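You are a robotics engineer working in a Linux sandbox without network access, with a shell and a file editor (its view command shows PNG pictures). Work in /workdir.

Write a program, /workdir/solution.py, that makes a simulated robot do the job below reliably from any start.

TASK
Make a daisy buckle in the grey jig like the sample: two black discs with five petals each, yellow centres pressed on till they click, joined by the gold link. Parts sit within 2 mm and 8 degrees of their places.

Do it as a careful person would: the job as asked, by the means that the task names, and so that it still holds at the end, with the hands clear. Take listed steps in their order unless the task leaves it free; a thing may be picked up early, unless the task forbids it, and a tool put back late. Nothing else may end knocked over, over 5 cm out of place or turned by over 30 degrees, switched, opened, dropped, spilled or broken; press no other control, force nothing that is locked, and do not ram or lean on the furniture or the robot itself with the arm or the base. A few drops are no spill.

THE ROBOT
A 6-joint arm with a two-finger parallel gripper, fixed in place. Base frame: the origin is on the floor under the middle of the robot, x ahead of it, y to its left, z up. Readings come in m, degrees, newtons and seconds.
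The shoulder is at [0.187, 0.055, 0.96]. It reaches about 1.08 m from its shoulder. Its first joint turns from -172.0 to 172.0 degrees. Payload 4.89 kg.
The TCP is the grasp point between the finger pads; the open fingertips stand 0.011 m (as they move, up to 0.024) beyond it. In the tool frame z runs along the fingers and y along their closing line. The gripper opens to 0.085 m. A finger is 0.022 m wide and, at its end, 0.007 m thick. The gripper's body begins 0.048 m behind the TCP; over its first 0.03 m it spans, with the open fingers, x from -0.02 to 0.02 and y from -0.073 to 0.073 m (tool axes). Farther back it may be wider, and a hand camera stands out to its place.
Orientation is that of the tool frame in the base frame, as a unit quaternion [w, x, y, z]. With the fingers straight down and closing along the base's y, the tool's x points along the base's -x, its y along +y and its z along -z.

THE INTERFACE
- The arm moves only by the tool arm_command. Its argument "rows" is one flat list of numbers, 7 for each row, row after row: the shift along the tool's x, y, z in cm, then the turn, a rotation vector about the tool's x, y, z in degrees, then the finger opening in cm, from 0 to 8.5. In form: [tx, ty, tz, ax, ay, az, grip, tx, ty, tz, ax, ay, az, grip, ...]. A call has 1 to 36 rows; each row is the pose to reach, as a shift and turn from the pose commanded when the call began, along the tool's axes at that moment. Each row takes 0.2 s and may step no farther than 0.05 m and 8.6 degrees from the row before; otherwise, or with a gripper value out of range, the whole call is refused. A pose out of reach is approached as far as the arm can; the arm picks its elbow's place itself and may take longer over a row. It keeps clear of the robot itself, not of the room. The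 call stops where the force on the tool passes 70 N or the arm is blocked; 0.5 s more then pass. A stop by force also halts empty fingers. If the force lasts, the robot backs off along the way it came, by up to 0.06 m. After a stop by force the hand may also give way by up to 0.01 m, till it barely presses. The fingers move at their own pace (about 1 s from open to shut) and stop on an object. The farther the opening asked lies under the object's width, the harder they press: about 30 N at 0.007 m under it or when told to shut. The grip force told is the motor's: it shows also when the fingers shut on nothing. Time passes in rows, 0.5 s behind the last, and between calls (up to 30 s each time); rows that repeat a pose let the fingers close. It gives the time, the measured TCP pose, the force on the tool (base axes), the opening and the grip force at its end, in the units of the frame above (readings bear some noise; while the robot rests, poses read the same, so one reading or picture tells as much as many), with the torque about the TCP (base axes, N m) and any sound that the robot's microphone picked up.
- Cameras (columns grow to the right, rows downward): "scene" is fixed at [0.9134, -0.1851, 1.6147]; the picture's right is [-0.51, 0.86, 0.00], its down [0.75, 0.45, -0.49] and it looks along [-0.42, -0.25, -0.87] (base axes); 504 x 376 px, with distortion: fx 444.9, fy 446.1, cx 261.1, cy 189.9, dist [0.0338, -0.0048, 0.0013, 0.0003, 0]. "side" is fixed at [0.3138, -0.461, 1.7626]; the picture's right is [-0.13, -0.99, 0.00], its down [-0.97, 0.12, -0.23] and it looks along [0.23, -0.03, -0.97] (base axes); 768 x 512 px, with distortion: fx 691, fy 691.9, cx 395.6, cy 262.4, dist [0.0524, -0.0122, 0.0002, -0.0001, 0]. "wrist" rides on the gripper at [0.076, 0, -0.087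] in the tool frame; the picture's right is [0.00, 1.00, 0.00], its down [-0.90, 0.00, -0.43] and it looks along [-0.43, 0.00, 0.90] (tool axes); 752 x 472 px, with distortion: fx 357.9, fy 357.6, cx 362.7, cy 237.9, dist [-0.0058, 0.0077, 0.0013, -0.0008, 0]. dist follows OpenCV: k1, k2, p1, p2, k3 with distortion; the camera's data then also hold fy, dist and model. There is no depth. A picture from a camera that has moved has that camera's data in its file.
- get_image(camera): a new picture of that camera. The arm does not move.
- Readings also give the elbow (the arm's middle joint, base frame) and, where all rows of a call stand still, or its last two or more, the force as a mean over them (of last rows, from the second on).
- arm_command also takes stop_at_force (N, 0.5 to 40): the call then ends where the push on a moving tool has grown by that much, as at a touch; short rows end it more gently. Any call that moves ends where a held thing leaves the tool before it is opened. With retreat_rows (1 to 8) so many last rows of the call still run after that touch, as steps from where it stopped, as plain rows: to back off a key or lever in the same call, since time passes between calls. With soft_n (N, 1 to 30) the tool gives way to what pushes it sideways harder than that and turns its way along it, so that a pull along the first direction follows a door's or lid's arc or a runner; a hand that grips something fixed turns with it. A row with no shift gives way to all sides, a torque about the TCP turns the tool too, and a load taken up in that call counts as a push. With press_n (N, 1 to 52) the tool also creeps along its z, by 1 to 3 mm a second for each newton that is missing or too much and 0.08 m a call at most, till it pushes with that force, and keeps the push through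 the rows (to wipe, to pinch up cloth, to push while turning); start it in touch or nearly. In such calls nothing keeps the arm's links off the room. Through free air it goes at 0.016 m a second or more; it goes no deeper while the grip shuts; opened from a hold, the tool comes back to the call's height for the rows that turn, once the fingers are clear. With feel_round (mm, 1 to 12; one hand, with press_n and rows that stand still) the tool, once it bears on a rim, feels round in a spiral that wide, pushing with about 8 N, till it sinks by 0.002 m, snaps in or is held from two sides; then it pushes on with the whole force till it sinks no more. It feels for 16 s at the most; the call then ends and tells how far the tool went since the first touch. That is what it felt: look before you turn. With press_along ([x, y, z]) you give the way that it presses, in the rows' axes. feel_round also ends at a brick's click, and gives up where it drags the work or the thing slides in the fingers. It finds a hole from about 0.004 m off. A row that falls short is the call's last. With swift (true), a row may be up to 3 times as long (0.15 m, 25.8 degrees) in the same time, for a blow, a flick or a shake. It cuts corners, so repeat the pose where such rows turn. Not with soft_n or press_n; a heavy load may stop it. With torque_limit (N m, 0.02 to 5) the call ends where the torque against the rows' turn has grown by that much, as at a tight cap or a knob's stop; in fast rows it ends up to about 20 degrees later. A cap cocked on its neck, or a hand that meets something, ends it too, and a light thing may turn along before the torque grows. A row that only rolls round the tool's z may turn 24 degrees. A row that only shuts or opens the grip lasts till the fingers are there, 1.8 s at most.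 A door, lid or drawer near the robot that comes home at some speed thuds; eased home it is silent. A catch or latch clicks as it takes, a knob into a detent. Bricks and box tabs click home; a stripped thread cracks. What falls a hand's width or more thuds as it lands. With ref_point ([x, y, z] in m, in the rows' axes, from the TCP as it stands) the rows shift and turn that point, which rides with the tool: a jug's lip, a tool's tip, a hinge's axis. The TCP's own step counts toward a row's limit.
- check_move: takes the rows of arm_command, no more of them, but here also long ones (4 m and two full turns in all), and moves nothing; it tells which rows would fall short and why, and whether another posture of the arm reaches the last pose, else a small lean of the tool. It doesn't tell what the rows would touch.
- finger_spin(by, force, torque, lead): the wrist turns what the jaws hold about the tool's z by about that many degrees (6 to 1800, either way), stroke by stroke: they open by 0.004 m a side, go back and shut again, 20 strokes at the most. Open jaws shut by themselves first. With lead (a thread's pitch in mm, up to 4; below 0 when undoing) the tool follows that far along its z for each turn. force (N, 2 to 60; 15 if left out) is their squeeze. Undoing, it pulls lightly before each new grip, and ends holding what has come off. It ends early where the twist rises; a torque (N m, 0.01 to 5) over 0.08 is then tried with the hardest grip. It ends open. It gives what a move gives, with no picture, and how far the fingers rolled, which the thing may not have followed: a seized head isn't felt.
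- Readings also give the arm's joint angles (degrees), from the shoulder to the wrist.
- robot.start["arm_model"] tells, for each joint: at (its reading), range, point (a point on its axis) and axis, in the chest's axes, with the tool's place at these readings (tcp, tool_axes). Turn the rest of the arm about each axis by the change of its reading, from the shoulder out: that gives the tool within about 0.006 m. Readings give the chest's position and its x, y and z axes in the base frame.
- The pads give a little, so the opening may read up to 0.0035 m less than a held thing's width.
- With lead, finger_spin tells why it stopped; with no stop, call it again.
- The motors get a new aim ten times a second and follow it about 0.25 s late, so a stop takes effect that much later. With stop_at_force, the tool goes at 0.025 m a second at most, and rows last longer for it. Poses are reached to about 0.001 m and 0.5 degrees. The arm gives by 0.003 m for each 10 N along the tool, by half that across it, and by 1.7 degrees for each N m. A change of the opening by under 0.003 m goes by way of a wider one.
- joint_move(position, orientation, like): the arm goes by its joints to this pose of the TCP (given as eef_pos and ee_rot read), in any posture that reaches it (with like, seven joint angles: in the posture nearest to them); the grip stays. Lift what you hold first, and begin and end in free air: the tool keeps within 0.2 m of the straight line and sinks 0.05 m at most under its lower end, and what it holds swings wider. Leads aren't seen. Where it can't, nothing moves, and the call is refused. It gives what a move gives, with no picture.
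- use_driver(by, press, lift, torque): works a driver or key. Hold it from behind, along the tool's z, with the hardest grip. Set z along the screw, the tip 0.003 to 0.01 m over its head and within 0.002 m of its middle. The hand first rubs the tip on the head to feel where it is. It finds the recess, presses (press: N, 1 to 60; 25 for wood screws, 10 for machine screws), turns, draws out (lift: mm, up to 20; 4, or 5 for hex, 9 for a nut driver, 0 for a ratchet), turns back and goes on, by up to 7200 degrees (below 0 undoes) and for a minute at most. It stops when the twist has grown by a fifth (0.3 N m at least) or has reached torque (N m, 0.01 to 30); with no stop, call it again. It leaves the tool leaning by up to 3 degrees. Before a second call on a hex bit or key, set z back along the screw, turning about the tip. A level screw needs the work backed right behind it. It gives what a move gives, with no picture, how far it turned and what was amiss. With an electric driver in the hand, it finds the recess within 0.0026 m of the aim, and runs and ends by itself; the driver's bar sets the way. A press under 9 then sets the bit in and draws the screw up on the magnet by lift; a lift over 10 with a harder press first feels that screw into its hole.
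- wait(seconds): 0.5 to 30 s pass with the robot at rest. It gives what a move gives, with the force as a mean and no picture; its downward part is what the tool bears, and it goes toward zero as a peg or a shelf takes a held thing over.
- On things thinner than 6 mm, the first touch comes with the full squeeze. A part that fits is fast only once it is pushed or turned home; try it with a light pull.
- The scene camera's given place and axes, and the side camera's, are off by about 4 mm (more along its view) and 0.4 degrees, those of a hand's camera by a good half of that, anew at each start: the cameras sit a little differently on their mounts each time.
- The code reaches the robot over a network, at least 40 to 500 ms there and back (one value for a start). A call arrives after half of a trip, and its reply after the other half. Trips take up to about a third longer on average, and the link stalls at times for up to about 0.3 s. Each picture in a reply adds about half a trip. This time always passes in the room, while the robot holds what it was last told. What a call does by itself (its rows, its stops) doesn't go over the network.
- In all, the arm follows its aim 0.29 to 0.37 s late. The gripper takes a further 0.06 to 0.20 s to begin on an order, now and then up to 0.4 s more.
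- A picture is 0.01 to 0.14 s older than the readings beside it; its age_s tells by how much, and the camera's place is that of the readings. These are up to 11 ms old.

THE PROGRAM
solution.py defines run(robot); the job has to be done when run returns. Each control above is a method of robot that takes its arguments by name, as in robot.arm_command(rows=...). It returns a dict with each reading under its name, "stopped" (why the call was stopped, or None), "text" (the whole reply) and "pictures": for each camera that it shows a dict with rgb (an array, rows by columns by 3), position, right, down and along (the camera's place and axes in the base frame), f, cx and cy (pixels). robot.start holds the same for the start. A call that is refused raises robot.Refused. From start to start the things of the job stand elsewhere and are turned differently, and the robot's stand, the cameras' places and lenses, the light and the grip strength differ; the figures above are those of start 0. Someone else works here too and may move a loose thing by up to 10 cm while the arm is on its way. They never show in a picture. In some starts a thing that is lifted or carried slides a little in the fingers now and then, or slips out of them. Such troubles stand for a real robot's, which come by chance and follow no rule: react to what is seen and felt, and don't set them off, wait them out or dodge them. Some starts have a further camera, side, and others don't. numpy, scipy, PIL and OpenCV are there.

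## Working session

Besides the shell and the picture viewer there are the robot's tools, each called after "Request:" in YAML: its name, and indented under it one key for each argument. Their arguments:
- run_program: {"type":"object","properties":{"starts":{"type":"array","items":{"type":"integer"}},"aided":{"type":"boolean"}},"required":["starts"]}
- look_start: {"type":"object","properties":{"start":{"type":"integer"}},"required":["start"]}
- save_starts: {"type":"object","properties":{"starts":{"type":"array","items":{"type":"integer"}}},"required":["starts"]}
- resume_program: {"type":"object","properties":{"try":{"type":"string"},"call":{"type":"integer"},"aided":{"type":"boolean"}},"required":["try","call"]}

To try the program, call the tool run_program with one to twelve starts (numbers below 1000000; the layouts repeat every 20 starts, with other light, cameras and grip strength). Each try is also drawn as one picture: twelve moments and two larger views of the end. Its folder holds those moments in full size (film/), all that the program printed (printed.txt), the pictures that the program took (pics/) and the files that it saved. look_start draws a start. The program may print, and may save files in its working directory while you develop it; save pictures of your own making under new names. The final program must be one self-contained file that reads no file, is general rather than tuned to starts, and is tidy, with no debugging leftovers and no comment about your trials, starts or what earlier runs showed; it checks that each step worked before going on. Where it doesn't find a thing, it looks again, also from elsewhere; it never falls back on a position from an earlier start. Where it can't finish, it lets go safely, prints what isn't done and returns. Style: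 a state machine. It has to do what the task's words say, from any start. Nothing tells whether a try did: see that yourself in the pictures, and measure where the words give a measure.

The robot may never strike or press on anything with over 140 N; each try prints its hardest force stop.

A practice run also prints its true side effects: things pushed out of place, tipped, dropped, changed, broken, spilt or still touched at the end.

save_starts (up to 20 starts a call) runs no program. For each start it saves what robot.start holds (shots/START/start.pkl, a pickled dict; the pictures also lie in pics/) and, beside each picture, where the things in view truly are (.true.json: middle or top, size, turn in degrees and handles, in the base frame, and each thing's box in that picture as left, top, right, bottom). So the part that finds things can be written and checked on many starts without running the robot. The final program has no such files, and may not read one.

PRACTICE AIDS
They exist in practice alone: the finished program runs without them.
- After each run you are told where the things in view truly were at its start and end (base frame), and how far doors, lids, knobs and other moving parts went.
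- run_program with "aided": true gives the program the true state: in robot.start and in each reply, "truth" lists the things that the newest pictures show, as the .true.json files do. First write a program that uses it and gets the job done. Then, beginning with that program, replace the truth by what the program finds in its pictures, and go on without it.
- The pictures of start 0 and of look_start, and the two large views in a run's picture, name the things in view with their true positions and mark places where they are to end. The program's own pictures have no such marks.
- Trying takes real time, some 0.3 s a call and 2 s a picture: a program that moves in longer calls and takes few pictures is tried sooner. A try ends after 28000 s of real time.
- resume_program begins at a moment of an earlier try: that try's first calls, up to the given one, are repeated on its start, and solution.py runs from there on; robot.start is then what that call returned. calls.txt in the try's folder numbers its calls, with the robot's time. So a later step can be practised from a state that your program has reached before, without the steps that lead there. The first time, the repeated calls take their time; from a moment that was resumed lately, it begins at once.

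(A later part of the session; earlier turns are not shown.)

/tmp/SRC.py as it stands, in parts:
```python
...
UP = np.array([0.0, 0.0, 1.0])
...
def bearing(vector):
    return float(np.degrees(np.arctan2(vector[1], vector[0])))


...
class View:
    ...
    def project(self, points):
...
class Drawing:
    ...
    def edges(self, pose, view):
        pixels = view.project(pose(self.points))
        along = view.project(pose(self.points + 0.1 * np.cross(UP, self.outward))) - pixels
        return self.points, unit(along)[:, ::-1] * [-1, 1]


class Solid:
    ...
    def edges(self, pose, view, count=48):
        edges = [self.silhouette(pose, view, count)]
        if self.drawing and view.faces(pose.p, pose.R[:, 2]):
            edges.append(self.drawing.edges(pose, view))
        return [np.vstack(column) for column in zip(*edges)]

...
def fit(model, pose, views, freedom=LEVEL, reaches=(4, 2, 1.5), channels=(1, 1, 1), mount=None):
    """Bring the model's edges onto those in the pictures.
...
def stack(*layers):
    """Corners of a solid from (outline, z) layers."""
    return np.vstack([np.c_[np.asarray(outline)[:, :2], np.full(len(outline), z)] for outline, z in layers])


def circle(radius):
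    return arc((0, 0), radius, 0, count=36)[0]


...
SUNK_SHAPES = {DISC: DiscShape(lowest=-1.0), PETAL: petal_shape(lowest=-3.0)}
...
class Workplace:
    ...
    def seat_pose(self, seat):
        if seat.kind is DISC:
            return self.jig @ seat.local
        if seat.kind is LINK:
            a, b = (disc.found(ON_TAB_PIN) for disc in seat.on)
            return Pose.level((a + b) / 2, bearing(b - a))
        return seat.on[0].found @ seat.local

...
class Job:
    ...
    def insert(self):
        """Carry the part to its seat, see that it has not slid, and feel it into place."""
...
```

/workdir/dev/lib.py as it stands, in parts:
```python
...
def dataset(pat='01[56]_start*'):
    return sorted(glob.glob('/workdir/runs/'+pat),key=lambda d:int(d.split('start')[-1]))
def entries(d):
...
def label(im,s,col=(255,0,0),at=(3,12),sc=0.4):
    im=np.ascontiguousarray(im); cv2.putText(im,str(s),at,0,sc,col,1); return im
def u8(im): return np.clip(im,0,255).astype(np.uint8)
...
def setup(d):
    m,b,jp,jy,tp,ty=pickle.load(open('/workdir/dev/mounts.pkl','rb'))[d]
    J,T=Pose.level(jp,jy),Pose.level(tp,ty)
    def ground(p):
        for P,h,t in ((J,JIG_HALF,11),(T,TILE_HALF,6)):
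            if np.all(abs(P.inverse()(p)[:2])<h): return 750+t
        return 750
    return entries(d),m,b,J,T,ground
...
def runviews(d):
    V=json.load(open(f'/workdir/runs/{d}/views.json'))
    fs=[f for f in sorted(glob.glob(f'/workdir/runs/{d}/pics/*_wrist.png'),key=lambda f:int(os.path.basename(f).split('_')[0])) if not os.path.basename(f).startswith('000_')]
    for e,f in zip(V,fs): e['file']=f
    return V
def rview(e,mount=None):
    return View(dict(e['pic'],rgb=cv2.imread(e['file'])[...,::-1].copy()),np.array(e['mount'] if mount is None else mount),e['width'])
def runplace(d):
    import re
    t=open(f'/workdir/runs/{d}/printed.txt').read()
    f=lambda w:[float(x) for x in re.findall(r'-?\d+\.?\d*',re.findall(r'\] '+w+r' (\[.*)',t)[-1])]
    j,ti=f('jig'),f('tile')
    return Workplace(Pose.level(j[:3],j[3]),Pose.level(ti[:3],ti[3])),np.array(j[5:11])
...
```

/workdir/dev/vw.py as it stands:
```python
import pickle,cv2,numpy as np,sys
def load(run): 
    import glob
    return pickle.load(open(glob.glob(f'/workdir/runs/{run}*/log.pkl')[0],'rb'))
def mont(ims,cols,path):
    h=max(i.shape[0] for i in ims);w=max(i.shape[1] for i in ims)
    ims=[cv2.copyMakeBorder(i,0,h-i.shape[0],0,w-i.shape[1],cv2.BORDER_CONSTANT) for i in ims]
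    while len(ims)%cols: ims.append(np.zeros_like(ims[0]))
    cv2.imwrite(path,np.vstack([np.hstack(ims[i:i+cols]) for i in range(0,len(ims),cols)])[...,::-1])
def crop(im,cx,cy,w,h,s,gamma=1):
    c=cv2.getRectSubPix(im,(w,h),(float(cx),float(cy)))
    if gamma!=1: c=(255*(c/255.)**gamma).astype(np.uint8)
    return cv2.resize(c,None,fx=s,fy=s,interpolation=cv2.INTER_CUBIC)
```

View /workdir/v/a.png

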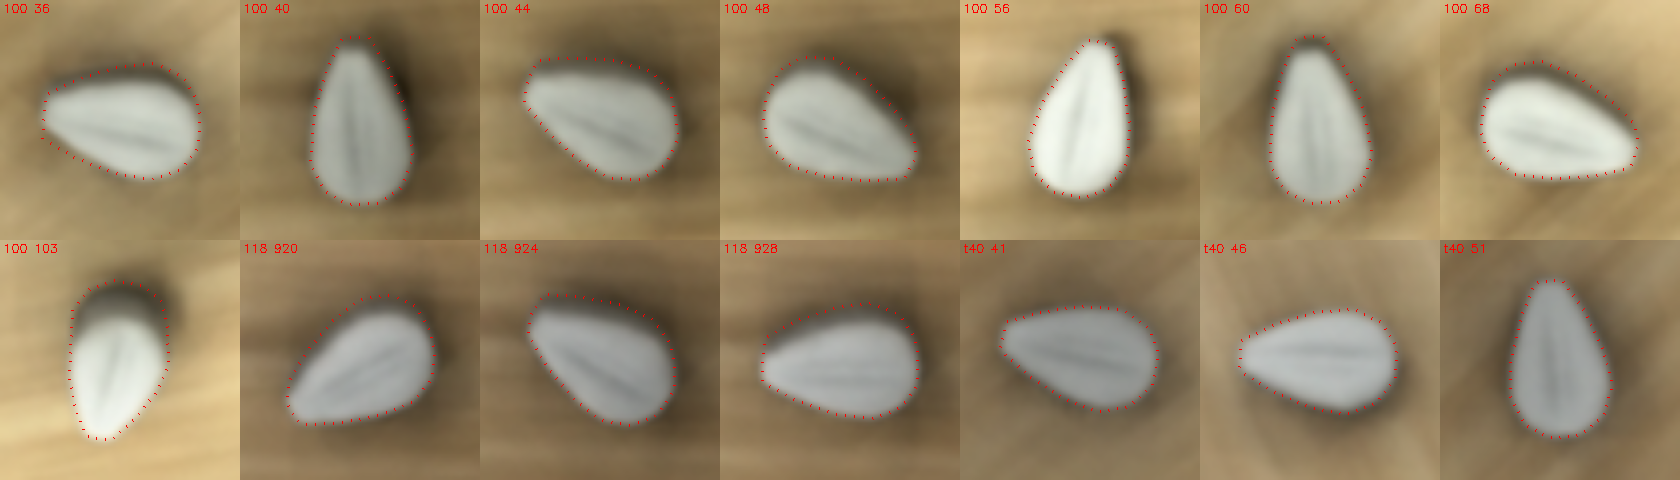

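```bash
cd /workdir && python3 dev/brief.py 018_start113 0 70 | grep -v "upri 0.[5-8]. .*>lean.*down l0 c[01] w12 pre [0-9./]* g1[12].[0-9]$"; echo; python3 dev/brief.py 018_start108 0 70 | grep -v "upri 0.[5-8]. .*>lean.*down l0 c[01] w12 pre [0-9./]* g1[12].[0-9]$"
```

```text
 [jig [ 684.86 -410.45  750.  ] 89.97 0.83 [-0.28 -1.22 -0.62 ]
14: d upri 0.96 (-83,-165)y95 | seat l0 c0 w58 pre 0.86/0.28 g57.5 hand -0.8,-0.1,0 s0.75 feel -0.4
18: d upri 0.91 (0,-165)y-70 | seat l0 c1 w58 pre 0.81/0.67 g57.4 hand -1.0,-0.1,-1 s0.80 feel 0.0
22: p upri 0.56 (70,258)y-24 >lean 0.59 y-3 m+1+1+1 | down l-12 c2 w12 pre 0.64/0.32 g11.8
42: p upri 0.55 (-88,391)y-120 >side 0.47 y-111 m+0+1+0 | down l0 c0 w18 pre 0.51/0.62 g18.7
46: p side 0.84 (-86,386)y-180 >side 0.64 y-180 m+0+0+1 | down l0 c0 w18 pre 0.76/0.76 g18.5
50: p upri 0.90 (-88,372)y-17 | seat l0 c0 w12 pre 0.62/0.15 g11.9 hand 0.1,-0.4,-0 s0.92 feel -0.2
118: p upri 0.57 (-72,424)y-122 >side 0.47 y-113 m+0+1+0 | down l0 c0 w18 pre 0.41/0.45 g18.6
122: p side 0.81 (-88,420)y151 >side 0.61 y151 m+0+0+1 | down l0 c0 w18 pre 0.69/0.41 g18.3
126: p upri 0.90 (-73,420)y-48 | seat l0 c0 w12 pre 0.51/0.46 g11.9 hand 0.1,-0.2,1 s0.92 feel 0.1
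138: p upri 0.85 (-136,-57)y-119 | seat l0 c0 w12 pre 0.62/0.85 g12.2 hand -0.1,-0.3,-2 s0.87 feel -0.2
142: p side 0.57 (-148,303)y-126 >side 0.45 y-110 m+0+1+0 | down l0 c0 w18 pre 0.60/0.41 g18.5
146: p side 0.88 (-85,387)y-174 >side 0.62 y-174 m+0+0+1 | down l0 c0 w18 pre 0.81/0.46 g18.6
150: p upri 0.95 (-87,395)y20 | seat l0 c0 w12 pre 0.69/0.37 g12.0 hand -0.6,-0.1,-6 s0.84 feel -0.2
154: p side 0.77 (17,333)y-170 >side 0.62 y-170 m+0+0+1 | down l0 c0 w18 pre 0.80/0.11 g11.6 !! the petal is not between the fingers SURVEY
166: p upri 0.91 (-59,272)y121 | seat l0 c1 w12 pre 0.58/0.98 g11.9 hand -0.9,-0.1,2 s0.89 feel 1.9 2.6 1.9 -0.2
170: p upri 0.88 (-46,148)y11 | seat l0 c0 w12 pre 0.50/0.10 g12.1 hand -0.4,-0.2,-2 s0.92 feel 2.3 2.8 -0.3
174: p upri 0.94 (-98,244)y-6 | seat l0 c0 w12 pre 0.47/0.18 g11.9 hand -0.1,0.1,-3 s0.91 feel 0.0
178: p upri 0.92 (-98,196)y11 | seat l0 c0 w12 pre 0.44/0.50 g11.9 hand -0.5,0.1,-2 s0.92 feel -0.4
182: p upri 0.90 (-46,196)y13 | seat l0 c0 w12 pre 0.54/0.67 g12.0 hand -0.1,-0.1,-2 s0.89 feel 2.6 2.7 2.5 2.3 2.6 2.5 -0.1 SURVEY
194: p side 0.51 (34,132)y92 >side 0.33 y93 m+0+0+0 | down l0 c0 w18 pre 0.27/0.15 g10.9 !! the petal is not between the fingers SURVEY
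206: p side 0.78 (109,-47)y151 >side 0.65 y148 m+0+0+1 | down l0 c9 w18 !! a move was the force on the tool passed SURVEY
217: p side 0.90 (109,-46)y146 >side 0.64 y149 m+0+0+1 | down l0 c9 w18 pre 0.78/0.46 g18.5
245: p upri 0.89 (-136,-57)y28 | seat l-7 c2 w12 pre 0.62/0.71 g12.0 hand -0.8,0.1,-1 s0.83 feel 1.4 1.7 2.1 1.8 2.4 -0.5
249: c side 0.84 (-27,110)y-40 >upri 0.59 y5 m+0+0+0 | seat l0 c1 w13 pre 0.51/0.13 g12.0 !! a move was the held thing left the tool SURVEY
261: c upri 0.99 (7,196)y14 | seat l0 c0 w13 pre 0.86/0.99 g12.1 hand -0.3,-0.1,0 s0.90 feel 2.1
265: c side 0.89 (-27,109)y-28 >upri 0.60 y8 m+0+0+0 | seat l0 c1 w13 pre 0.59/0.46 g13.6 hand -0.7,-1.5,1 s0.60 feel 4.5 4.4 4.3 4.6 4.6 !! a move was the held thing left the tool SURVEY [stray centre upright 0.80 [ 1.54 42.04 22.3 ] yaw 0 mark 0.0]
278: c side 0.61 (2,40)y-82 >side 0.44 y10 m+0+0+0 | down l-24 c18 w13 pre 0.45/1.01 g12.9
282: c side 0.74 (-154,68)y65 >side 0.77 y66 m+0-0+0 | down l0 c3 w13 pre 0.82/0.29 g12.8
286: c upri 0.87 (-154,66)y-0 | seat l0 c0 w13 pre 0.84/0.83 g12.7 hand -0.6,-0.4,0 s0.87 feel 3.7 3.2 3.2 3.3 2.8 press 0.00 ['snap'] press -0.30 ['snap']
292: l upri 0.80 (-102,17)y79 | seat l0 c0 w13 pre 0.85/0.78 g12.8 hand -1.1,0.1,-0 s0.75 feel 0.1 [END setbacks 5 transfers 58 pictures 295 sounds ['snap']]

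 [jig [ 635.14 -559.89  750.  ] 90.02 0.88 [-0.44  0.37 -4.22 ]
14: d upri 0.19 (-0,-151)y-37 NOSHOW
15: d upri 0.95 (-116,-126)y-67 | seat l0 c0 w58 pre 0.83/0.59 g57.5 hand -0.3,0.2,-0 s0.72 feel 0.0 SURVEY
27: d upri 0.86 (44,-144)y-85 | seat l-8 c3 w58 pre 0.83/0.14 g58.2 hand 0.2,-0.0,4 s0.77 feel 1.7 3.0 1.8 1.7 2.8 2.4 3.1 1.6 2.8 2.9 3.0 2.6 2.9 !! the disc does not go into its place
30: d upri 0.97 (-120,-89)y20 | seat l0 c1 w58 pre 0.83/0.33 g57.0 hand -0.5,-0.1,-2 s0.78 feel -0.1
62: p upri 0.87 (-104,423)y-0 | seat l0 c0 w12 pre 0.72/0.10 g12.2 hand -0.2,-0.4,1 s0.94 feel -0.2
110: p upri 0.86 (-88,424)y-3 | seat l0 c0 w12 pre 0.70/0.23 g12.0 hand -0.4,-0.2,1 s0.95 feel -0.1
114: p flip 0.67 (-152,283)y148 >side 0.51 y149 m+0+0+1 | down l0 c0 w10 pre 0.48/0.73 g12.0
118: p flip 0.76 (-137,71)y-148 >side 0.48 y-166 m+0+1+0 | down l0 c0 w18 pre 0.63/0.56 g18.3
122: p side 0.80 (-139,67)y97 >side 0.68 y97 m+0+0+1 | down l0 c0 w18 pre 0.79/0.42 g18.5
142: p upri 0.76 (-136,72)y-92 >upri 0.78 y-92 m+1+1+0 | seat l0 c0 w12 pre 0.58/0.52 g12.3 hand 0.3,-0.1,0 s0.92 feel 2.6 2.4 1.8 -0.3
180: p upri 0.90 (-88,408)y2 | seat l0 c0 w12 pre 0.65/0.23 g11.9 hand -0.2,-0.4,-1 s0.92 feel -0.3
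184: p upri 0.89 (-9,250)y-165 | seat l0 c0 w12 pre 0.64/0.22 g12.0 hand 0.1,-0.0,-0 s0.95 feel -0.2
188: p upri 0.91 (-51,243)y4 | seat l0 c0 w12 pre 0.61/0.42 g12.0 hand 0.0,0.1,1 s0.81 feel 1.6 2.4 1.5 -0.2
196: p upri 0.88 (-137,72)y30 | seat l0 c0 w12 pre 0.60/0.30 g12.2 hand -1.0,0.1,0 s0.94 feel -0.1
208: p upri 0.89 (-136,72)y29 | seat l0 c0 w12 pre 0.59/0.36 g11.8 hand -0.4,0.1,1 s0.95 feel -0.2
212: p upri 0.92 (-66,191)y112 | seat l0 c0 w12 pre 0.64/0.41 g11.9 hand -1.1,-0.1,1 s0.95 feel 2.2 2.4 -0.3
220: p upri 0.85 (-136,72)y-120 | seat l0 c1 w12 pre 0.72/0.29 g12.0 hand -0.5,-0.3,0 s0.94 feel 2.2 1.9 2.0 1.8 1.9 2.6 2.4 -0.1
224: c upri 0.99 (-29,195)y1 | seat l0 c0 w13 pre 0.91/0.33 g12.6 hand -0.5,-0.2,4 s0.88 feel 1.5
228: c flip 0.77 (-1,99)y-4 >flip 0.69 y-6 m+1+1+1 | down l0 c0 w13 pre 0.78/0.54 g12.7
232: c flip 0.75 (-120,71)y18 >flip 0.75 y20 m+1+1+1 | down l0 c0 w13 pre 0.77/0.53 g12.8
236: c side 0.76 (-140,69)y144 >side 0.72 y53 m+0+0+0 | down l0 c2 w13 pre 0.78/0.12 g12.7
240: c upri 0.91 (-140,69)y1 | seat l0 c0 w13 pre 0.88/0.14 g12.5 hand -0.2,-0.3,5 s0.87 feel 2.0 press -0.10 ['snap'] press -0.20 ['snap']
246: l upri 0.87 (-113,-3)y168 | seat l0 c0 w13 pre 0.82/0.26 g12.8 hand 0.0,-0.1,-0 s0.80 feel 0.2 [END setbacks 1 transfers 56 pictures 249 sounds ['snap']]
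```

```bash
cd /workdir && for s in 100 102 109 118; do echo == $s; python3 dev/brief.py 018_start$s | grep "!!\|stray\|SURVEY\|feel" | cut -c1-190| head -24; done; python3 dev/brief.py 018_start109 | sed -n 4,12p | cut -c1-150
```

```text
== 100
14: d upri 0.94 (-101,-122)y-16 | seat l0 c0 w58 pre 0.84/0.34 g57.1 !! a move was the held thing left the tool SURVEY
28: d upri 0.96 (-103,-103)y-151 | seat l0 c0 w58 pre 0.81/0.63 g57.0 hand -0.1,0.2,-1 s0.72 feel -0.1
32: d upri 0.94 (1,-155)y-90 | seat l0 c0 w58 pre 0.82/0.67 g57.0 hand -0.5,-0.1,-0 s0.80 feel 0.3
56: p upri 0.94 (9,404)y-17 | seat l0 c0 w12 pre 0.72/0.42 g11.9 hand -0.3,-0.1,1 s0.92 feel -0.3
68: p upri 0.86 (-104,24)y-148 | seat l0 c0 w12 pre 0.61/0.64 g12.0 hand -1.8,-0.2,6 s0.93 feel 2.6 2.7 2.0 2.4 2.5 2.5 2.2 2.6 2.6 2.4 1.4 2.7 2.7 !! the petal does not go into its place
99: p upri 0.92 (-105,21)y-49 | seat l0 c0 w12 pre 0.71/0.71 g11.7 hand -0.5,0.0,-1 s0.95 feel -0.3
183: p side 0.81 (8,404)y151 >side 0.59 y152 m+0+0+1 | down l0 c0 w18 pre 0.71/0.42 g15.9 !! the petal is not between the fingers SURVEY
211: p upri 0.87 (-103,56)y31 | seat l0 c0 w12 pre 0.62/0.46 g12.1 hand 0.1,-0.1,0 s0.92 feel 2.5 2.3 0.1
215: p upri 0.95 (-80,268)y11 | seat l0 c0 w12 pre 0.60/0.17 g12.0 hand 0.7,0.6,-1 s0.94 feel 0.3
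219: p upri 0.94 (-86,315)y15 | seat l0 c0 w12 pre 0.60/0.24 g12.0 hand 0.4,0.0,-1 s0.91 feel 1.9 2.3 0.1
223: p upri 0.95 (-117,288)y140 | seat l0 c1 w12 pre 0.62/0.41 g12.1 hand -0.5,0.1,1 s0.88 feel -0.2
227: p upri 0.95 (-50,192)y90 | seat l0 c0 w12 pre 0.68/0.55 g11.8 hand -0.1,-0.1,-0 s0.94 feel -0.1
251: p upri 0.85 (-103,56)y-150 | seat l0 c0 w12 pre 0.57/0.86 g12.2 hand -0.7,0.4,0 s0.93 feel 1.7 2.5 -0.3
255: p upri 0.96 (-137,214)y128 | seat l0 c1 w12 pre 0.62/0.47 g12.1 hand -0.3,-0.2,-8 s0.89 feel 2.5 2.1 2.3 1.9 2.3 2.6 2.1 2.6 2.7 2.7 2.4 2.7 2.8 !! the petal does not go into its place
286: p upri 0.88 (-119,40)y-120 | seat l0 c1 w12 pre 0.72/0.44 g11.8 hand -0.5,0.2,1 s0.93 feel -0.2
290: p side 0.49 (-18,349)y-172 >side 0.36 y-172 m+0+0+0 | down l0 c0 w18 pre 0.21/0.24 g10.7 !! the petal is not between the fingers SURVEY
302: p flip 0.95 (51,23)y41 >side 0.45 y38 m+0+0+1 | down l-24 c75 w10 pre 0.37/1.04 g1.9 !! the petal is not between the fingers SURVEY
314: p flip 0.96 (51,23)y41 >side 0.48 y40 m+0+0+1 | down l-24 c79 w10 pre 0.44/0.29 g1.3 !! the petal is not between the fingers SURVEY
326: p flip 0.94 (50,23)y42 >side 0.45 y42 m+0+0+1 | down l0 c87 w10 pre 0.45/1.62 g3.9 !! the petal is not between the fingers SURVEY [Not done: 1 x petal, 2 x centre, 1 x link] [END setbac
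== 102
14: d upri 0.97 (-138,-159)y22 | seat l0 c0 w58 pre 0.82/0.37 g57.3 hand 0.3,-0.4,-0 s0.73 feel 0.1
18: d upri 0.94 (-22,-146)y-74 | seat l0 c0 w58 pre 0.80/0.85 g57.2 hand -0.9,0.1,-2 s0.79 feel 0.1
46: p upri 0.89 (8,376)y-1 | seat l0 c0 w12 pre 0.72/0.33 g12.1 hand -0.4,-0.4,1 s0.91 feel 1.9 2.0 -0.2
54: p upri 0.87 (-136,-25)y0 | seat l0 c0 w12 pre 0.64/0.32 g11.9 hand -0.5,-0.1,0 s0.95 feel -0.3
74: p upri 0.86 (-136,-25)y-1 | seat l0 c0 w12 pre 0.71/0.18 g12.2 hand -0.0,-0.3,0 s0.92 feel -0.1
146: p side 0.88 (7,371)y-2 >side 0.69 y-1 m+0+0+1 | down l0 c0 w18 pre 0.72/0.19 g18.3 !! a move was the held thing left the tool SURVEY
166: p upri 0.91 (8,372)y-158 | seat l-7 c1 w12 pre 0.90/1.08 g11.8 hand -0.9,-0.0,-0 s0.95 feel 2.1 2.4 1.9 1.9 2.1 2.4 1.9 -0.5
178: p upri 0.87 (-136,-25)y-119 | seat l0 c0 w12 pre 0.73/0.75 g11.8 hand -0.4,-0.0,0 s0.95 feel -0.1
182: p upri 0.93 (-45,244)y4 | seat l0 c0 w12 pre 0.67/0.32 g12.1 hand 0.0,0.4,-0 s0.92 feel 1.6 -0.1
186: p upri 0.89 (-54,135)y-171 | seat l0 c0 w12 pre 0.66/0.49 g11.8 hand -0.6,-0.2,0 s0.95 feel -0.1
190: p upri 0.86 (-45,195)y13 | seat l0 c0 w12 pre 0.66/0.24 g12.1 hand -0.6,0.3,0 s0.88 feel -0.4
490: p upri 0.90 (9,375)y5 | seat l0 c0 w12 pre 0.74/0.34 g11.8 hand -0.3,0.2,1 s0.95 feel -0.1 [Not done: 1 x petal, 2 x centre, 1 x link] [END setbacks 1 transfers 118 pictures 493 sounds 
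== 109
13: d upri 0.89 (-5,-152)y-59 | down l-24 c2 w58 pre 0.82/0.94 g58.1 !! a move was the held thing left the tool SURVEY
22: d upri 0.86 (-6,-149)y-59 | seat l-15 c4 w58 pre 0.85/0.64 g57.8 hand 0.3,0.6,-0 s0.77 feel -0.0
26: d upri 0.85 (-106,-170)y125 | seat l-8 c3 w58 pre 0.82/0.93 g57.3 hand 0.2,0.3,1 s0.67 feel -0.1
1102: p side 0.85 (-75,423)y-32 >side 0.60 y-32 m+0+0+1 | down l0 c0 w18 pre 0.63/0.49 g18.5 !! a move was the held thing left the tool SURVEY [Not done: 10 x petal, 2 x centre, 1 x link] [E
== 118
14: d upri 0.94 (-13,-152)y-63 | seat l0 c0 w58 pre 0.88/0.73 g57.8 hand -0.6,-0.0,-0 s0.79 feel 0.2
18: d upri 0.97 (-116,-123)y9 | seat l0 c0 w58 pre 0.80/0.60 g57.0 hand 0.1,-0.2,-1 s0.74 feel 0.1
114: p upri 0.75 (8,423)y-150 >upri 0.77 y-150 m+1+1+1 | seat l0 c0 w12 pre 0.80/0.49 g12.1 hand -0.2,-0.0,-1 s0.95 feel 1.8 -0.4
136: p upri 0.95 (-9,419)y-22 | seat l0 c0 w12 pre 0.82/0.46 g12.1 hand -0.1,-0.0,1 s0.93 feel -0.3
928: p upri 0.60 (8,424)y91 >upri 0.77 y91 m+1+1+1 | seat l0 c0 w12 pre 0.63/0.49 g12.1 hand -0.4,0.2,-0 s0.91 feel -0.0 [Not done: 7 x petal, 2 x centre, 1 x link] [END setbacks 0 transfers
26: d upri 0.85 (-106,-170)y125 | seat l-8 c3 w58 pre 0.82/0.93 g57.3 hand 0.2,0.3,1 s0.67 feel -0.1
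30: p upri 0.73 (-72,83)y-0 >lean 0.62 y0 m+1+1+1 | down l0 c0 w12 pre 0.80/0.50 g12.1
34: p upri 0.68 (-88,392)y150 >lean 0.61 y150 m+1+1+1 | down l0 c0 w12 pre 0.68/0.50 g12.1
38: p upri 0.60 (-88,391)y-89 >lean 0.56 y-89 m+1+1+1 | down l0 c0 w12 pre 0.65/0.25 g12.1
42: p upri 0.61 (-88,391)y60 >lean 0.50 y57 m+1+1+1 | down l0 c0 w12 pre 0.75/0.60 g12.1
46: p upri 0.61 (-88,393)y124 >lean 0.56 y124 m+1+1+1 | down l0 c0 w12 pre 0.59/0.71 g12.0
50: p upri 0.59 (-88,392)y91 >lean 0.54 y89 m+1+1+1 | down l0 c0 w12 pre 0.63/0.38 g11.8
54: p upri 0.64 (-88,391)y-153 >lean 0.54 y-154 m+1+1+1 | down l0 c0 w12 pre 0.74/0.53 g12.1
58: p upri 0.53 (-87,392)y94 >lean 0.52 y92 m+1+1+1 | down l0 c0 w12 pre 0.61/0.85 g11.9
```

```bash
cd /workdir && grep -B3 -m1 Setback runs/017_start21/printed.txt | cut -c1-150; cat > dev/t_feel.py <<'E'
import sys; sys.path.insert(0,'/workdir/dev')
from lib import *
import re
num=lambda s:[float(x) for x in re.findall(r'-?\d+\.?\d*',s)]
D=[]
for d in sorted(glob.glob('/workdir/runs/'+sys.argv[1])):
    if not os.path.exists(d+'/views.json'): continue
    V=json.load(open(d+'/views.json'))
    for l in open(d+'/printed.txt'):
        if '] hand seen' in l:
            v=num(l); e=V[int(v[0])-1]; q=[q for q in e['parts'] if q['what'].startswith('hand')][0]
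            Rt,Rp=np.array(e['R']),np.array(q['R']); M=Rp.T@Rt
            cur=dict(kind=q['kind'],dx=(M@[v[2],0,0])[:2],dy=(M@[0,v[3],0])[:2],yaw=v[5],T=[],Rp=Rp,M=M,run=d[-3:]); D.append(cur)
        if '] feel' in l:
            a=num(l[l.index('from'):]); cur['T'].append((a[0],a[1],a[3],a[4],a[5]))
P=[c for c in D if c['kind']=='petal' and c['T'] and abs(c['yaw'])<5.5]
print(len(P),'first',np.mean([c['T'][0][4]<0.9 for c in P]),'tries',np.mean([len(c['T']) for c in P]))
g=np.stack(np.meshgrid(*[np.arange(-3,3.01,.1)]*2),-1).reshape(-1,2)
def nll(p):
    kx,ky,sx,sy,cx,cy,bx,by,tx,ty=p; s=0
    for c in P:
        mu=-(kx*c['dx']+ky*c['dy'])+[bx,by]+(c['M']@[tx,ty,0])[:2]; w=np.exp(-.5*(((g-mu)/[sx,sy])**2).sum(1)); w/=w.sum()
        for t in c['T']:
            r=np.hypot(*((np.array(t[:2])+t[2:4])/2-g).T/np.array([[cx],[cy]])); pr=0.01+0.98/(1+np.exp(np.clip((r-1)*5,-30,30)))
            w=w*(pr if t[4]<0.9 else 1-pr)
        s-=np.log(w.sum()+1e-12)
    return s
from scipy.optimize import minimize
r=minimize(nll,[0.3,0.3,.5,.5,.7,.7,0,0,0,0],method='Powell',options=dict(xtol=1e-2,ftol=1e-3)); print('kx ky sx sy cx cy bx by tx ty',r.x,r.fun)
for c in D:
    if c['T'] and c['T'][-1][4]<0.9 and len(c['T'])>3: print(c['run'],c['kind'],len(c['T']),'at',np.round(c['T'][-1][2:4],1),'-d',-(c['dx']+c['dy']),'yaw',c['yaw'],'seat',round(bearing(c['Rp'][:,0])))
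E
python3 dev/t_feel.py '01[78]*'
```

```text
[45] plan down lean 0 cost 2.00 w 17.82 27.82 yaw -19.99 to [648.8  -38.79 775.5 ] -30.00
[46] pre seen 1.00 d 0.36 shows False petal leaning 0.27 [37.38 39.87 15.9 ] yaw -110 mark 0.0
[46] grip 10.70 want 17.82 err [-0.19  0.29 -0.4 ] [ 0.3 -1.4 -0.6]
Setback: the petal is not between the fingers
62 first 0.5483870967741935 tries 2.7903225806451615
kx ky sx sy cx cy bx by tx ty [ 0.81  0.41 -0.01  0.55  0.79  0.79 -0.47  0.33 -0.41 -0.17] 78.88436669885743
t21 petal 11 at [-1.1  0. ] -d [-1.58 -0.33] yaw 0.7 seat -17
t21 petal 4 at [-0.2  0.7] -d [ 0.85 -0.48] yaw 0.7 seat 55
t21 petal 8 at [-0.5  1.4] -d [-0.74  0.16] yaw 1.5 seat 91
t21 petal 4 at [0.1 0.3] -d [ 0.4  -0.63] yaw 0.9 seat -89
t40 petal 8 at [-0.8  0.7] -d [0.1  0.05] yaw 0.9 seat 164
t40 petal 13 at [-0. -1.] -d [-0.19 -0.04] yaw 0.1 seat -89
102 petal 8 at [-0.5  0.3] -d [-0.9   0.01] yaw -0.2 seat -55
108 petal 4 at [-0.   0.6] -d [0.28 0.13] yaw 0.1 seat -55
108 petal 4 at [0.3 0.8] -d [ 0.03 -0.08] yaw 1.3 seat 90
108 petal 8 at [-0.   0.1] -d [ 0.54 -0.31] yaw 0.3 seat 126
113 petal 4 at [-0.2  0.7] -d [-0.94  0.13] yaw 2.2 seat 91
113 petal 7 at [-0.6 -0.7] -d [-0.08  0.11] yaw -2.2 seat -163
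113 petal 6 at [0.8 0.7] -d [0.8  0.12] yaw -1.4 seat 125/workdir/dev/t_feel.py:22: RuntimeWarning: invalid value encountered in divide
  mu=-(kx*c['dx']+ky*c['dy'])+[bx,by]+(c['M']@[tx,ty,0])[:2]; w=np.exp(-.5*(((g-mu)/[sx,sy])**2).sum(1)); w/=w.sum()
```

```bash
cd /workdir && python3 - <<'E'
s=open('dev/t_feel.py').read()
s=s[:s.index('from scipy.optimize')]+'''from scipy.optimize import minimize
x0=np.array([0,0,.5,.5,.7,.7,0,0,0,0.]); names='kx ky sx sy cx cy bx by tx ty'.split()
def f(x,free):
    p=x0.copy(); p[free]=x; p[2:4]=np.hypot(p[2:4],0.15); return nll(p)
for fr in ('','kx','ky','bx','by','kx tx','kx tx bx','kx tx bx by','kx ky tx ty bx by'):
    free=[2,3,4,5]+[names.index(n) for n in fr.split()]
    r=minimize(f,x0[free],args=(free,),method='Powell',options=dict(xtol=1e-2,ftol=1e-3)); print(fr,r.x,round(r.fun,1))
'''
open('dev/t_feel.py','w').write(s)
E
python3 dev/t_feel.py '01[78]*'
```

```text
62 first 0.5483870967741935 tries 2.7903225806451615
 [0.48 0.49 0.63 0.83] 98.1
kx [0.39 0.69 0.62 1.15 0.54] 90.3
ky [0.45 0.39 0.55 0.87 0.67] 96.4
bx [ 0.35  0.47  0.69  0.75 -0.27] 94.2
by [0.49 0.45 0.68 0.78 0.17] 96.8
kx tx [ 0.38  0.58  0.54  1.09  0.52 -0.03] 90.0
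kx tx bx [-0.    0.56  0.86  0.78  0.92 -0.51 -0.55] 81.7
kx tx bx by [-0.    0.54  0.87  0.79  0.89 -0.49 -0.56  0.22] 79.7
kx ky tx ty bx by [-0.    0.5   0.89  0.78  0.9   0.35 -0.49 -0.2  -0.56  0.38] 78.7
```

```bash
cd /workdir && cat > /tmp/h.py <<'E'
import sys; sys.path.insert(0,'/workdir/dev')
from lib import *
ims=[]
for d,n in (('017_start40',106),('018_start108',249),('018_start113',295)):
    V=runviews(d); W,m=runplace(d); e=V[n-1]; v=rview(e); print(e['state'])
    c=np.round(v.project(W.jig.p+16*UP)); s=3; w,h=400,190
    im=crop(u8(v.rgb),*c,w,h,s,1.0); im=np.ascontiguousarray(im)
    for seat in W.seats[:12]:
        pose=W.seat_pose(seat); sh=SUNK_SHAPES[seat.kind]; f=fit(sh,pose,[v]); seat.found=f.pose; seat.filled=True
        uv=v.project(f.pose(sh.edges(f.pose,v)[0]))
        for q in (uv-c+[w/2,h/2])*s-0.5: cv2.circle(im,tuple(np.round(q).astype(int)),0,(255,0,0),1)
        q=(v.project(f.pose.p)-c+[w/2,h/2])*s; label(im,f'{f.score:.2f}',(0,200,0),tuple(q.astype(int)-[15,0]),0.5)
    ims.append(im)
cv2.imwrite('v/a.png',np.vstack(ims)[...,::-1])
E
python3 /tmp/h.py
```

```text
check_jig
check_jig
check_jig
```

View /workdir/v/a.png

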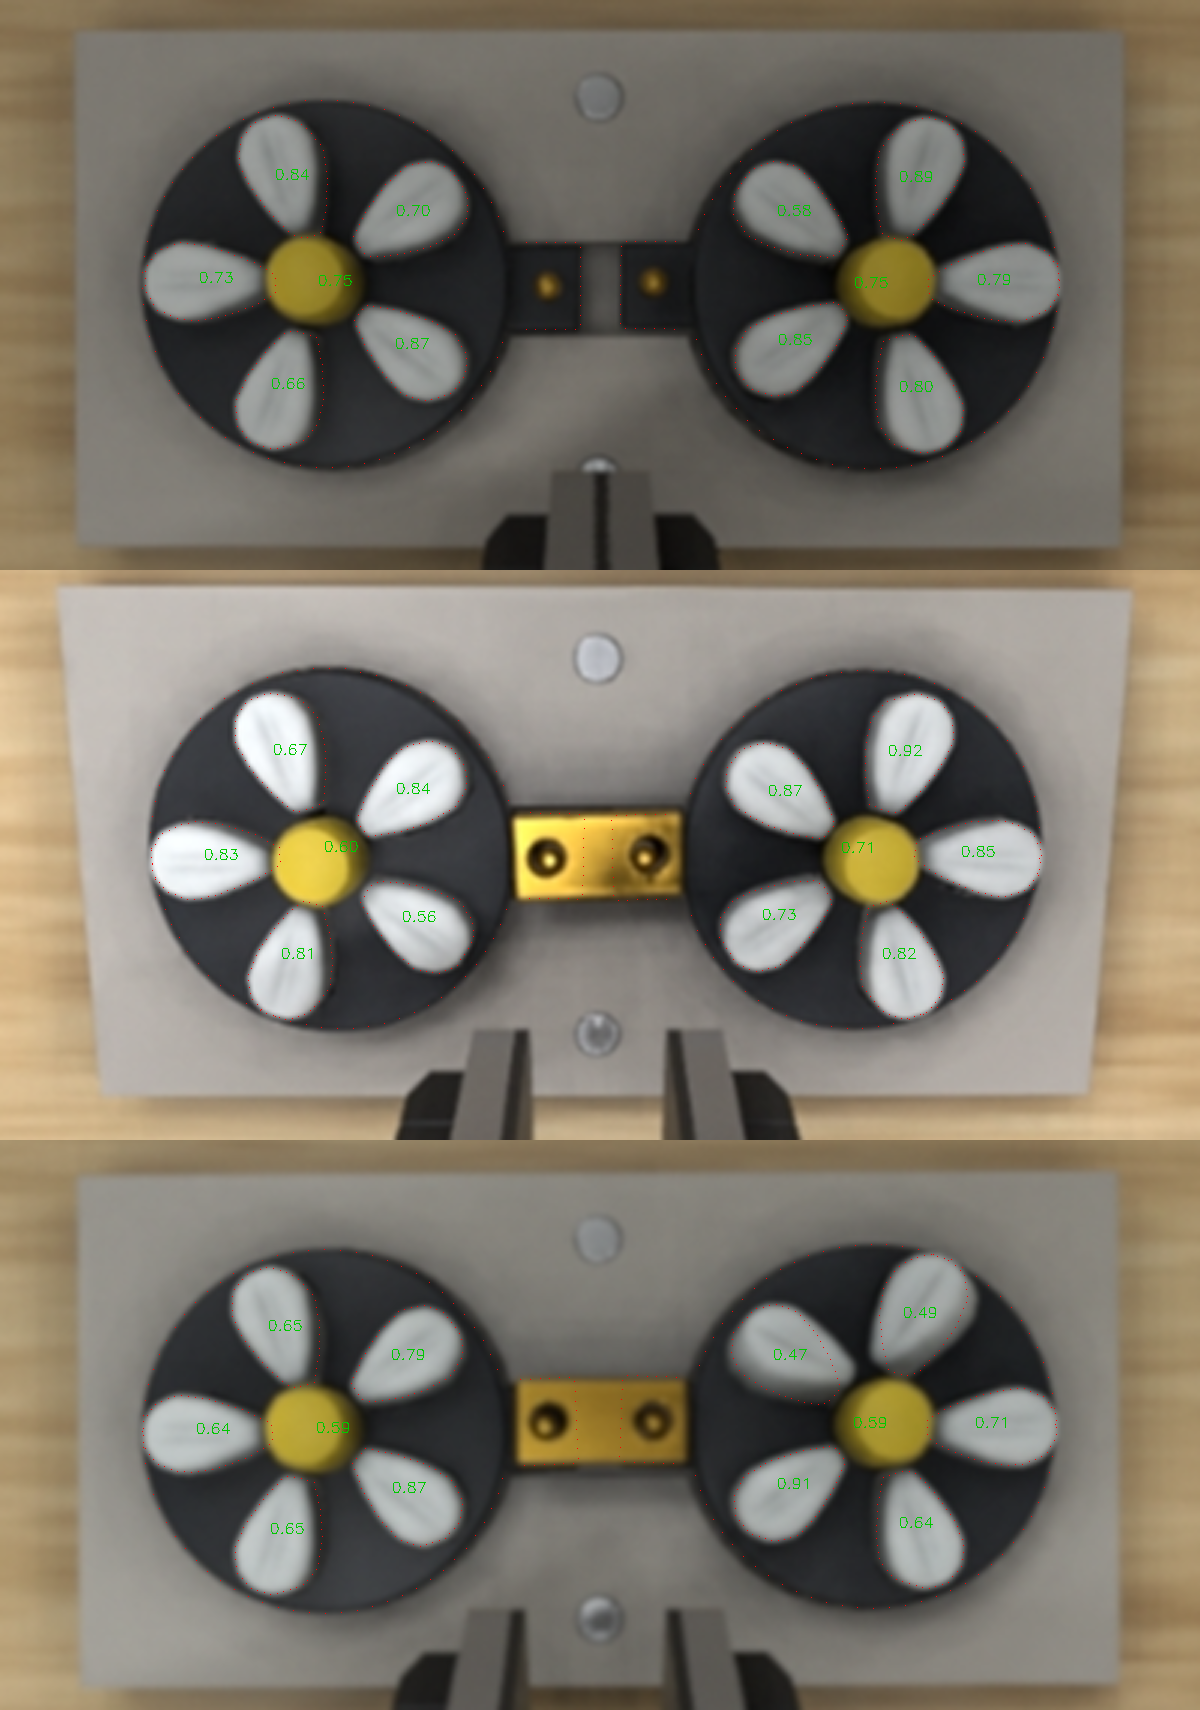

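```bash
cd /workdir; ls; wc -l src/*; cat build.sh; cat src/p1_base.py
```

```text
__pycache__
build.sh
dev
pics
runs
shots
solution.py
src
src_old1
start0
tr.py
v
  234 src/p1_base.py
  226 src/p2_view.py
  249 src/p3_parts.py
  320 src/p4_place.py
  401 src/p5_job.py
 1430 total
#!/bin/bash
cd /workdir
if [ "$1" = final ]; then cat src/p*.py | grep -v '# DBG$' > solution.py; else cat src/p*.py dev/hook.py > solution.py; fi
python3 -m py_compile solution.py && wc -l solution.py
"""Assemble the daisy buckle in the grey jig.

Lengths are millimetres and angles are degrees, in the robot's base frame.
The state machine is the class Job at the end of the file.
"""
from dataclasses import dataclass

import cv2
import numpy as np
from scipy.spatial.transform import Rotation

# ---------------------------------------------------------------- geometry

TABLE = 750.0
UP = np.array([0.0, 0.0, 1.0])


def rot(axis, angle):
    return turn(np.eye(3)["xyz".index(axis)] * angle)


def turn(vector):
    """Rotation matrix of a rotation vector."""
    return cv2.Rodrigues(np.radians(np.asarray(vector, float)))[0]


def angle_between(a, b):
    """Angle of the rotation that takes orientation a to orientation b."""
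    return float(np.degrees(np.arccos(np.clip((np.trace(a.T @ b) - 1) / 2, -1, 1))))


def heading(angle):
    return np.array([np.cos(np.radians(angle)), np.sin(np.radians(angle)), 0.0])


def bearing(vector):
    return float(np.degrees(np.arctan2(vector[1], vector[0])))


def wrap(angle):
    return (angle + 180.0) % 360.0 - 180.0


def at_height(point, z):
    return np.array([point[0], point[1], z])


def spacing(a, b):
    """Horizontal distance."""
    return float(np.hypot(a[0] - b[0], a[1] - b[1]))


@dataclass
class Pose:
    p: np.ndarray
    R: np.ndarray

    @staticmethod
    def level(point, yaw):
        return Pose(np.array(point, float), rot("z", yaw))

    def __call__(self, points):
        return np.asarray(points, float) @ self.R.T + self.p

    def __matmul__(self, other):
        return Pose(self(other.p), self.R @ other.R)

    def inverse(self):
        return Pose(-self.R.T @ self.p, self.R.T)

    def shifted(self, shift):
        return Pose(self.p + shift, self.R)

    @property
    def yaw(self):
        return bearing(self.R[:, 0])

    @property
    def tilt(self):
        return float(np.degrees(np.arccos(np.clip(self.R[2, 2], -1, 1))))


def hand_down(yaw, lean=0.0):
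    """Tool orientation with the fingers down and the camera facing along yaw.

    A positive lean tips the wrist ahead along yaw and swings the camera up over the fingers."""
    return rot("z", yaw) @ np.diag([-1.0, 1.0, -1.0]) @ rot("y", lean)


# ---------------------------------------------------------------- the arm

CAMERA_AT = np.array([75.65, 0.0, -87.0])
CAMERA_ALONG = np.array([-0.43, 0.0, 0.9029])
PAD = 11.0           # half a finger's width


def finger_reach(opening):
    """How far the fingertips stand beyond the TCP."""
    return float(np.interp(opening, [0, 20, 30, 45, 58, 70, 85],
                           [24.0, 24.0, 23.6, 21.7, 19.6, 16.1, 10.9]))


def fingertips(opening):
    """Points on the ends of the fingers, in the tool's frame."""
    return np.array([(x, side * (opening / 2 + y), finger_reach(opening))
                     for x in np.linspace(-PAD, PAD, 5) for y in (0, 3.5, 7) for side in (-1, 1)])


def hand_points(opening):
    """Points on the outside of the fingers, the gripper and the camera, in the tool's frame."""
    inner, tip = opening / 2, finger_reach(opening)
    levels = [(PAD, inner + 13, tip - 11), (PAD, inner + 19, tip - 34), (19, inner + 29, tip - 40),
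              (19, min(inner + 43, 73), -36), (20, min(inner + 52, 73), -48), (20, 68, -75)]
    fingers = [(a * x, b * y, z) for x, y, z in levels for a in (-1, 1) for b in (-1, -0.7, 0.7, 1)]
    body = [48 * heading(angle) + z * UP for angle in range(0, 360, 45) for z in (-78, -130, -180)]
    camera = [CAMERA_AT + (x, y, z) for x, z in ((-20, 0), (20, 12), (25, -20)) for y in (-35, 0, 35)]
    return np.vstack([fingertips(opening), fingers, body, camera])


class Kinematics:
    """Tells which tool poses the arm can take in its present posture."""

    def __init__(self, start):
        model = start["arm_model"]
        chest = Pose(1000 * np.array(start["chest position"]), np.array(start["chest axes"]).T)
        self.used = [i for i, axis in enumerate(model["axis"]) if np.linalg.norm(axis) > 0.5]
        self.zero = np.array(model["at"])[self.used]
        self.limits = np.array(model["range"])[self.used] + [3.0, -3.0]
        self.points = chest(1000 * np.array(model["point"])[self.used])
        axes = np.array(model["axis"])[self.used] @ chest.R.T
        self.axes = axes / np.linalg.norm(axes, axis=1)[:, None]
        self.tool = chest @ Pose(1000 * np.array(model["tcp"]), np.array(model["tool_axes"]).T)

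    def forward(self, joints):
        """The tool's pose, its Jacobian and the places of the joints."""
        link = Pose(np.zeros(3), np.eye(3))
        points, axes = [], []
        for point, axis, angle in zip(self.points, self.axes, joints - self.zero):
            points.append(link(point))
            axes.append(link.R @ axis)
            R = turn(axis * angle)
            link = link @ Pose(point - R @ point, R)
        tool = link @ self.tool
        axes = np.array(axes)
        return tool, np.vstack([np.cross(axes, tool.p - points).T, 300 * axes.T]), np.array(points)

    def solve(self, goal):
        """Joint angles for the pose, or None where it is out of comfortable reach."""
        joints = self.zero.copy()
        joints[0] += wrap(bearing(goal.p - self.points[0]) - bearing(self.tool.p - self.points[0]))
        for _ in range(40):
            tool, jacobian, places = self.forward(joints)
            error = np.r_[goal.p - tool.p, 300 * Rotation.from_matrix(goal.R @ tool.R.T).as_rotvec()]
            if np.linalg.norm(error) < 0.1:
                joints[5] = wrap(joints[5])
                inside = np.all((joints > self.limits[:, 0]) & (joints < self.limits[:, 1]))
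                bent = joints[2] > 12 and 15 < joints[4] < 165
                return joints if inside and bent and places[:5, 2].min() > TABLE + 85 else None
            step = np.degrees(np.linalg.solve(jacobian.T @ jacobian + 10 * np.eye(6), jacobian.T @ error))
            joints = joints + step * min(1.0, 25 / np.abs(step).max())
        return None


class Arm:
    """The robot's controls, with the latest readings."""

    def __init__(self, robot):
        self.robot = robot
        self.kinematics = Kinematics(robot.start)
        self.sounds = []
        self.note(robot.start)
        self.aim = self.pose
        self.opening = min(self.width, 85.0)

    def note(self, reply):
        w, x, y, z = reply["ee_rot"]
        self.pose = Pose(1000 * np.array(reply["eef_pos"]), Rotation.from_quat([x, y, z, w]).as_matrix())
        self.width = 1000 * reply["gripper_width"]
        self.force = np.array(reply["force"])
        self.stopped = reply["stopped"]
        if reply.get("heard"):
            self.sounds.append(str(reply["heard"]))

    def reaches(self, *poses):
        return all(self.kinematics.solve(pose) is not None for pose in poses)

    def move(self, goal):
        """Go to the pose by the joints, which is the arm's most exact way of moving."""
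        joints = self.kinematics.solve(goal)
        if joints is None:
            raise Setback("a pose is out of reach")
        like = np.zeros(7)
        like[self.kinematics.used] = joints
        x, y, z, w = Rotation.from_matrix(goal.R).as_quat().tolist()
        self.note(self.robot.joint_move(position=(goal.p / 1000).tolist(), orientation=[w, x, y, z],
                                        like=like.tolist()))
        self.aim = self.pose if self.stopped else goal
        if self.stopped:
            raise Setback("a move was " + self.stopped)

    def settle(self, goal, within=0.3):
        """Go to the pose and correct what the readings show amiss at the fingertips."""
        tips = finger_reach(0) * UP
        self.move(goal)
        for _ in range(2):
            error = at_height(goal(tips) - self.pose(tips), 0)
            if np.linalg.norm(error) < within:
                break
            self.move(self.aim.shifted(error))

    def shift(self, shift, step=10.0, **options):
        """Move in a straight line by the shift."""
        count = int(np.clip(np.ceil(np.linalg.norm(shift) / step), 1, 36))
        local = self.aim.R.T @ shift / 10
        rows = [[*(local * k / count), 0, 0, 0, self.opening / 10] for k in range(1, count + 1)]
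        self.note(self.robot.arm_command(rows=np.ravel(rows).tolist(), **options))
        self.aim = Pose(self.pose.p, self.aim.R) if self.stopped else self.aim.shifted(shift)

    def lower(self, depth, force=3.0):
        """Sink gently by the depth at most; tells whether something stopped the tool."""
        self.shift(-depth * UP, 1.0, stop_at_force=force, soft_n=10)
        return bool(self.stopped)

    def grip(self, opening):
        if abs(opening - self.opening) > 0.9:
            self.opening = opening
            self.note(self.robot.arm_command(rows=[0, 0, 0, 0, 0, 0, opening / 10]))

    def picture(self, camera="wrist"):
        return self.robot.get_image(camera=camera)["pictures"][camera]


class Setback(Exception):
    """A step did not work; the job looks again and goes on from what it finds."""
```

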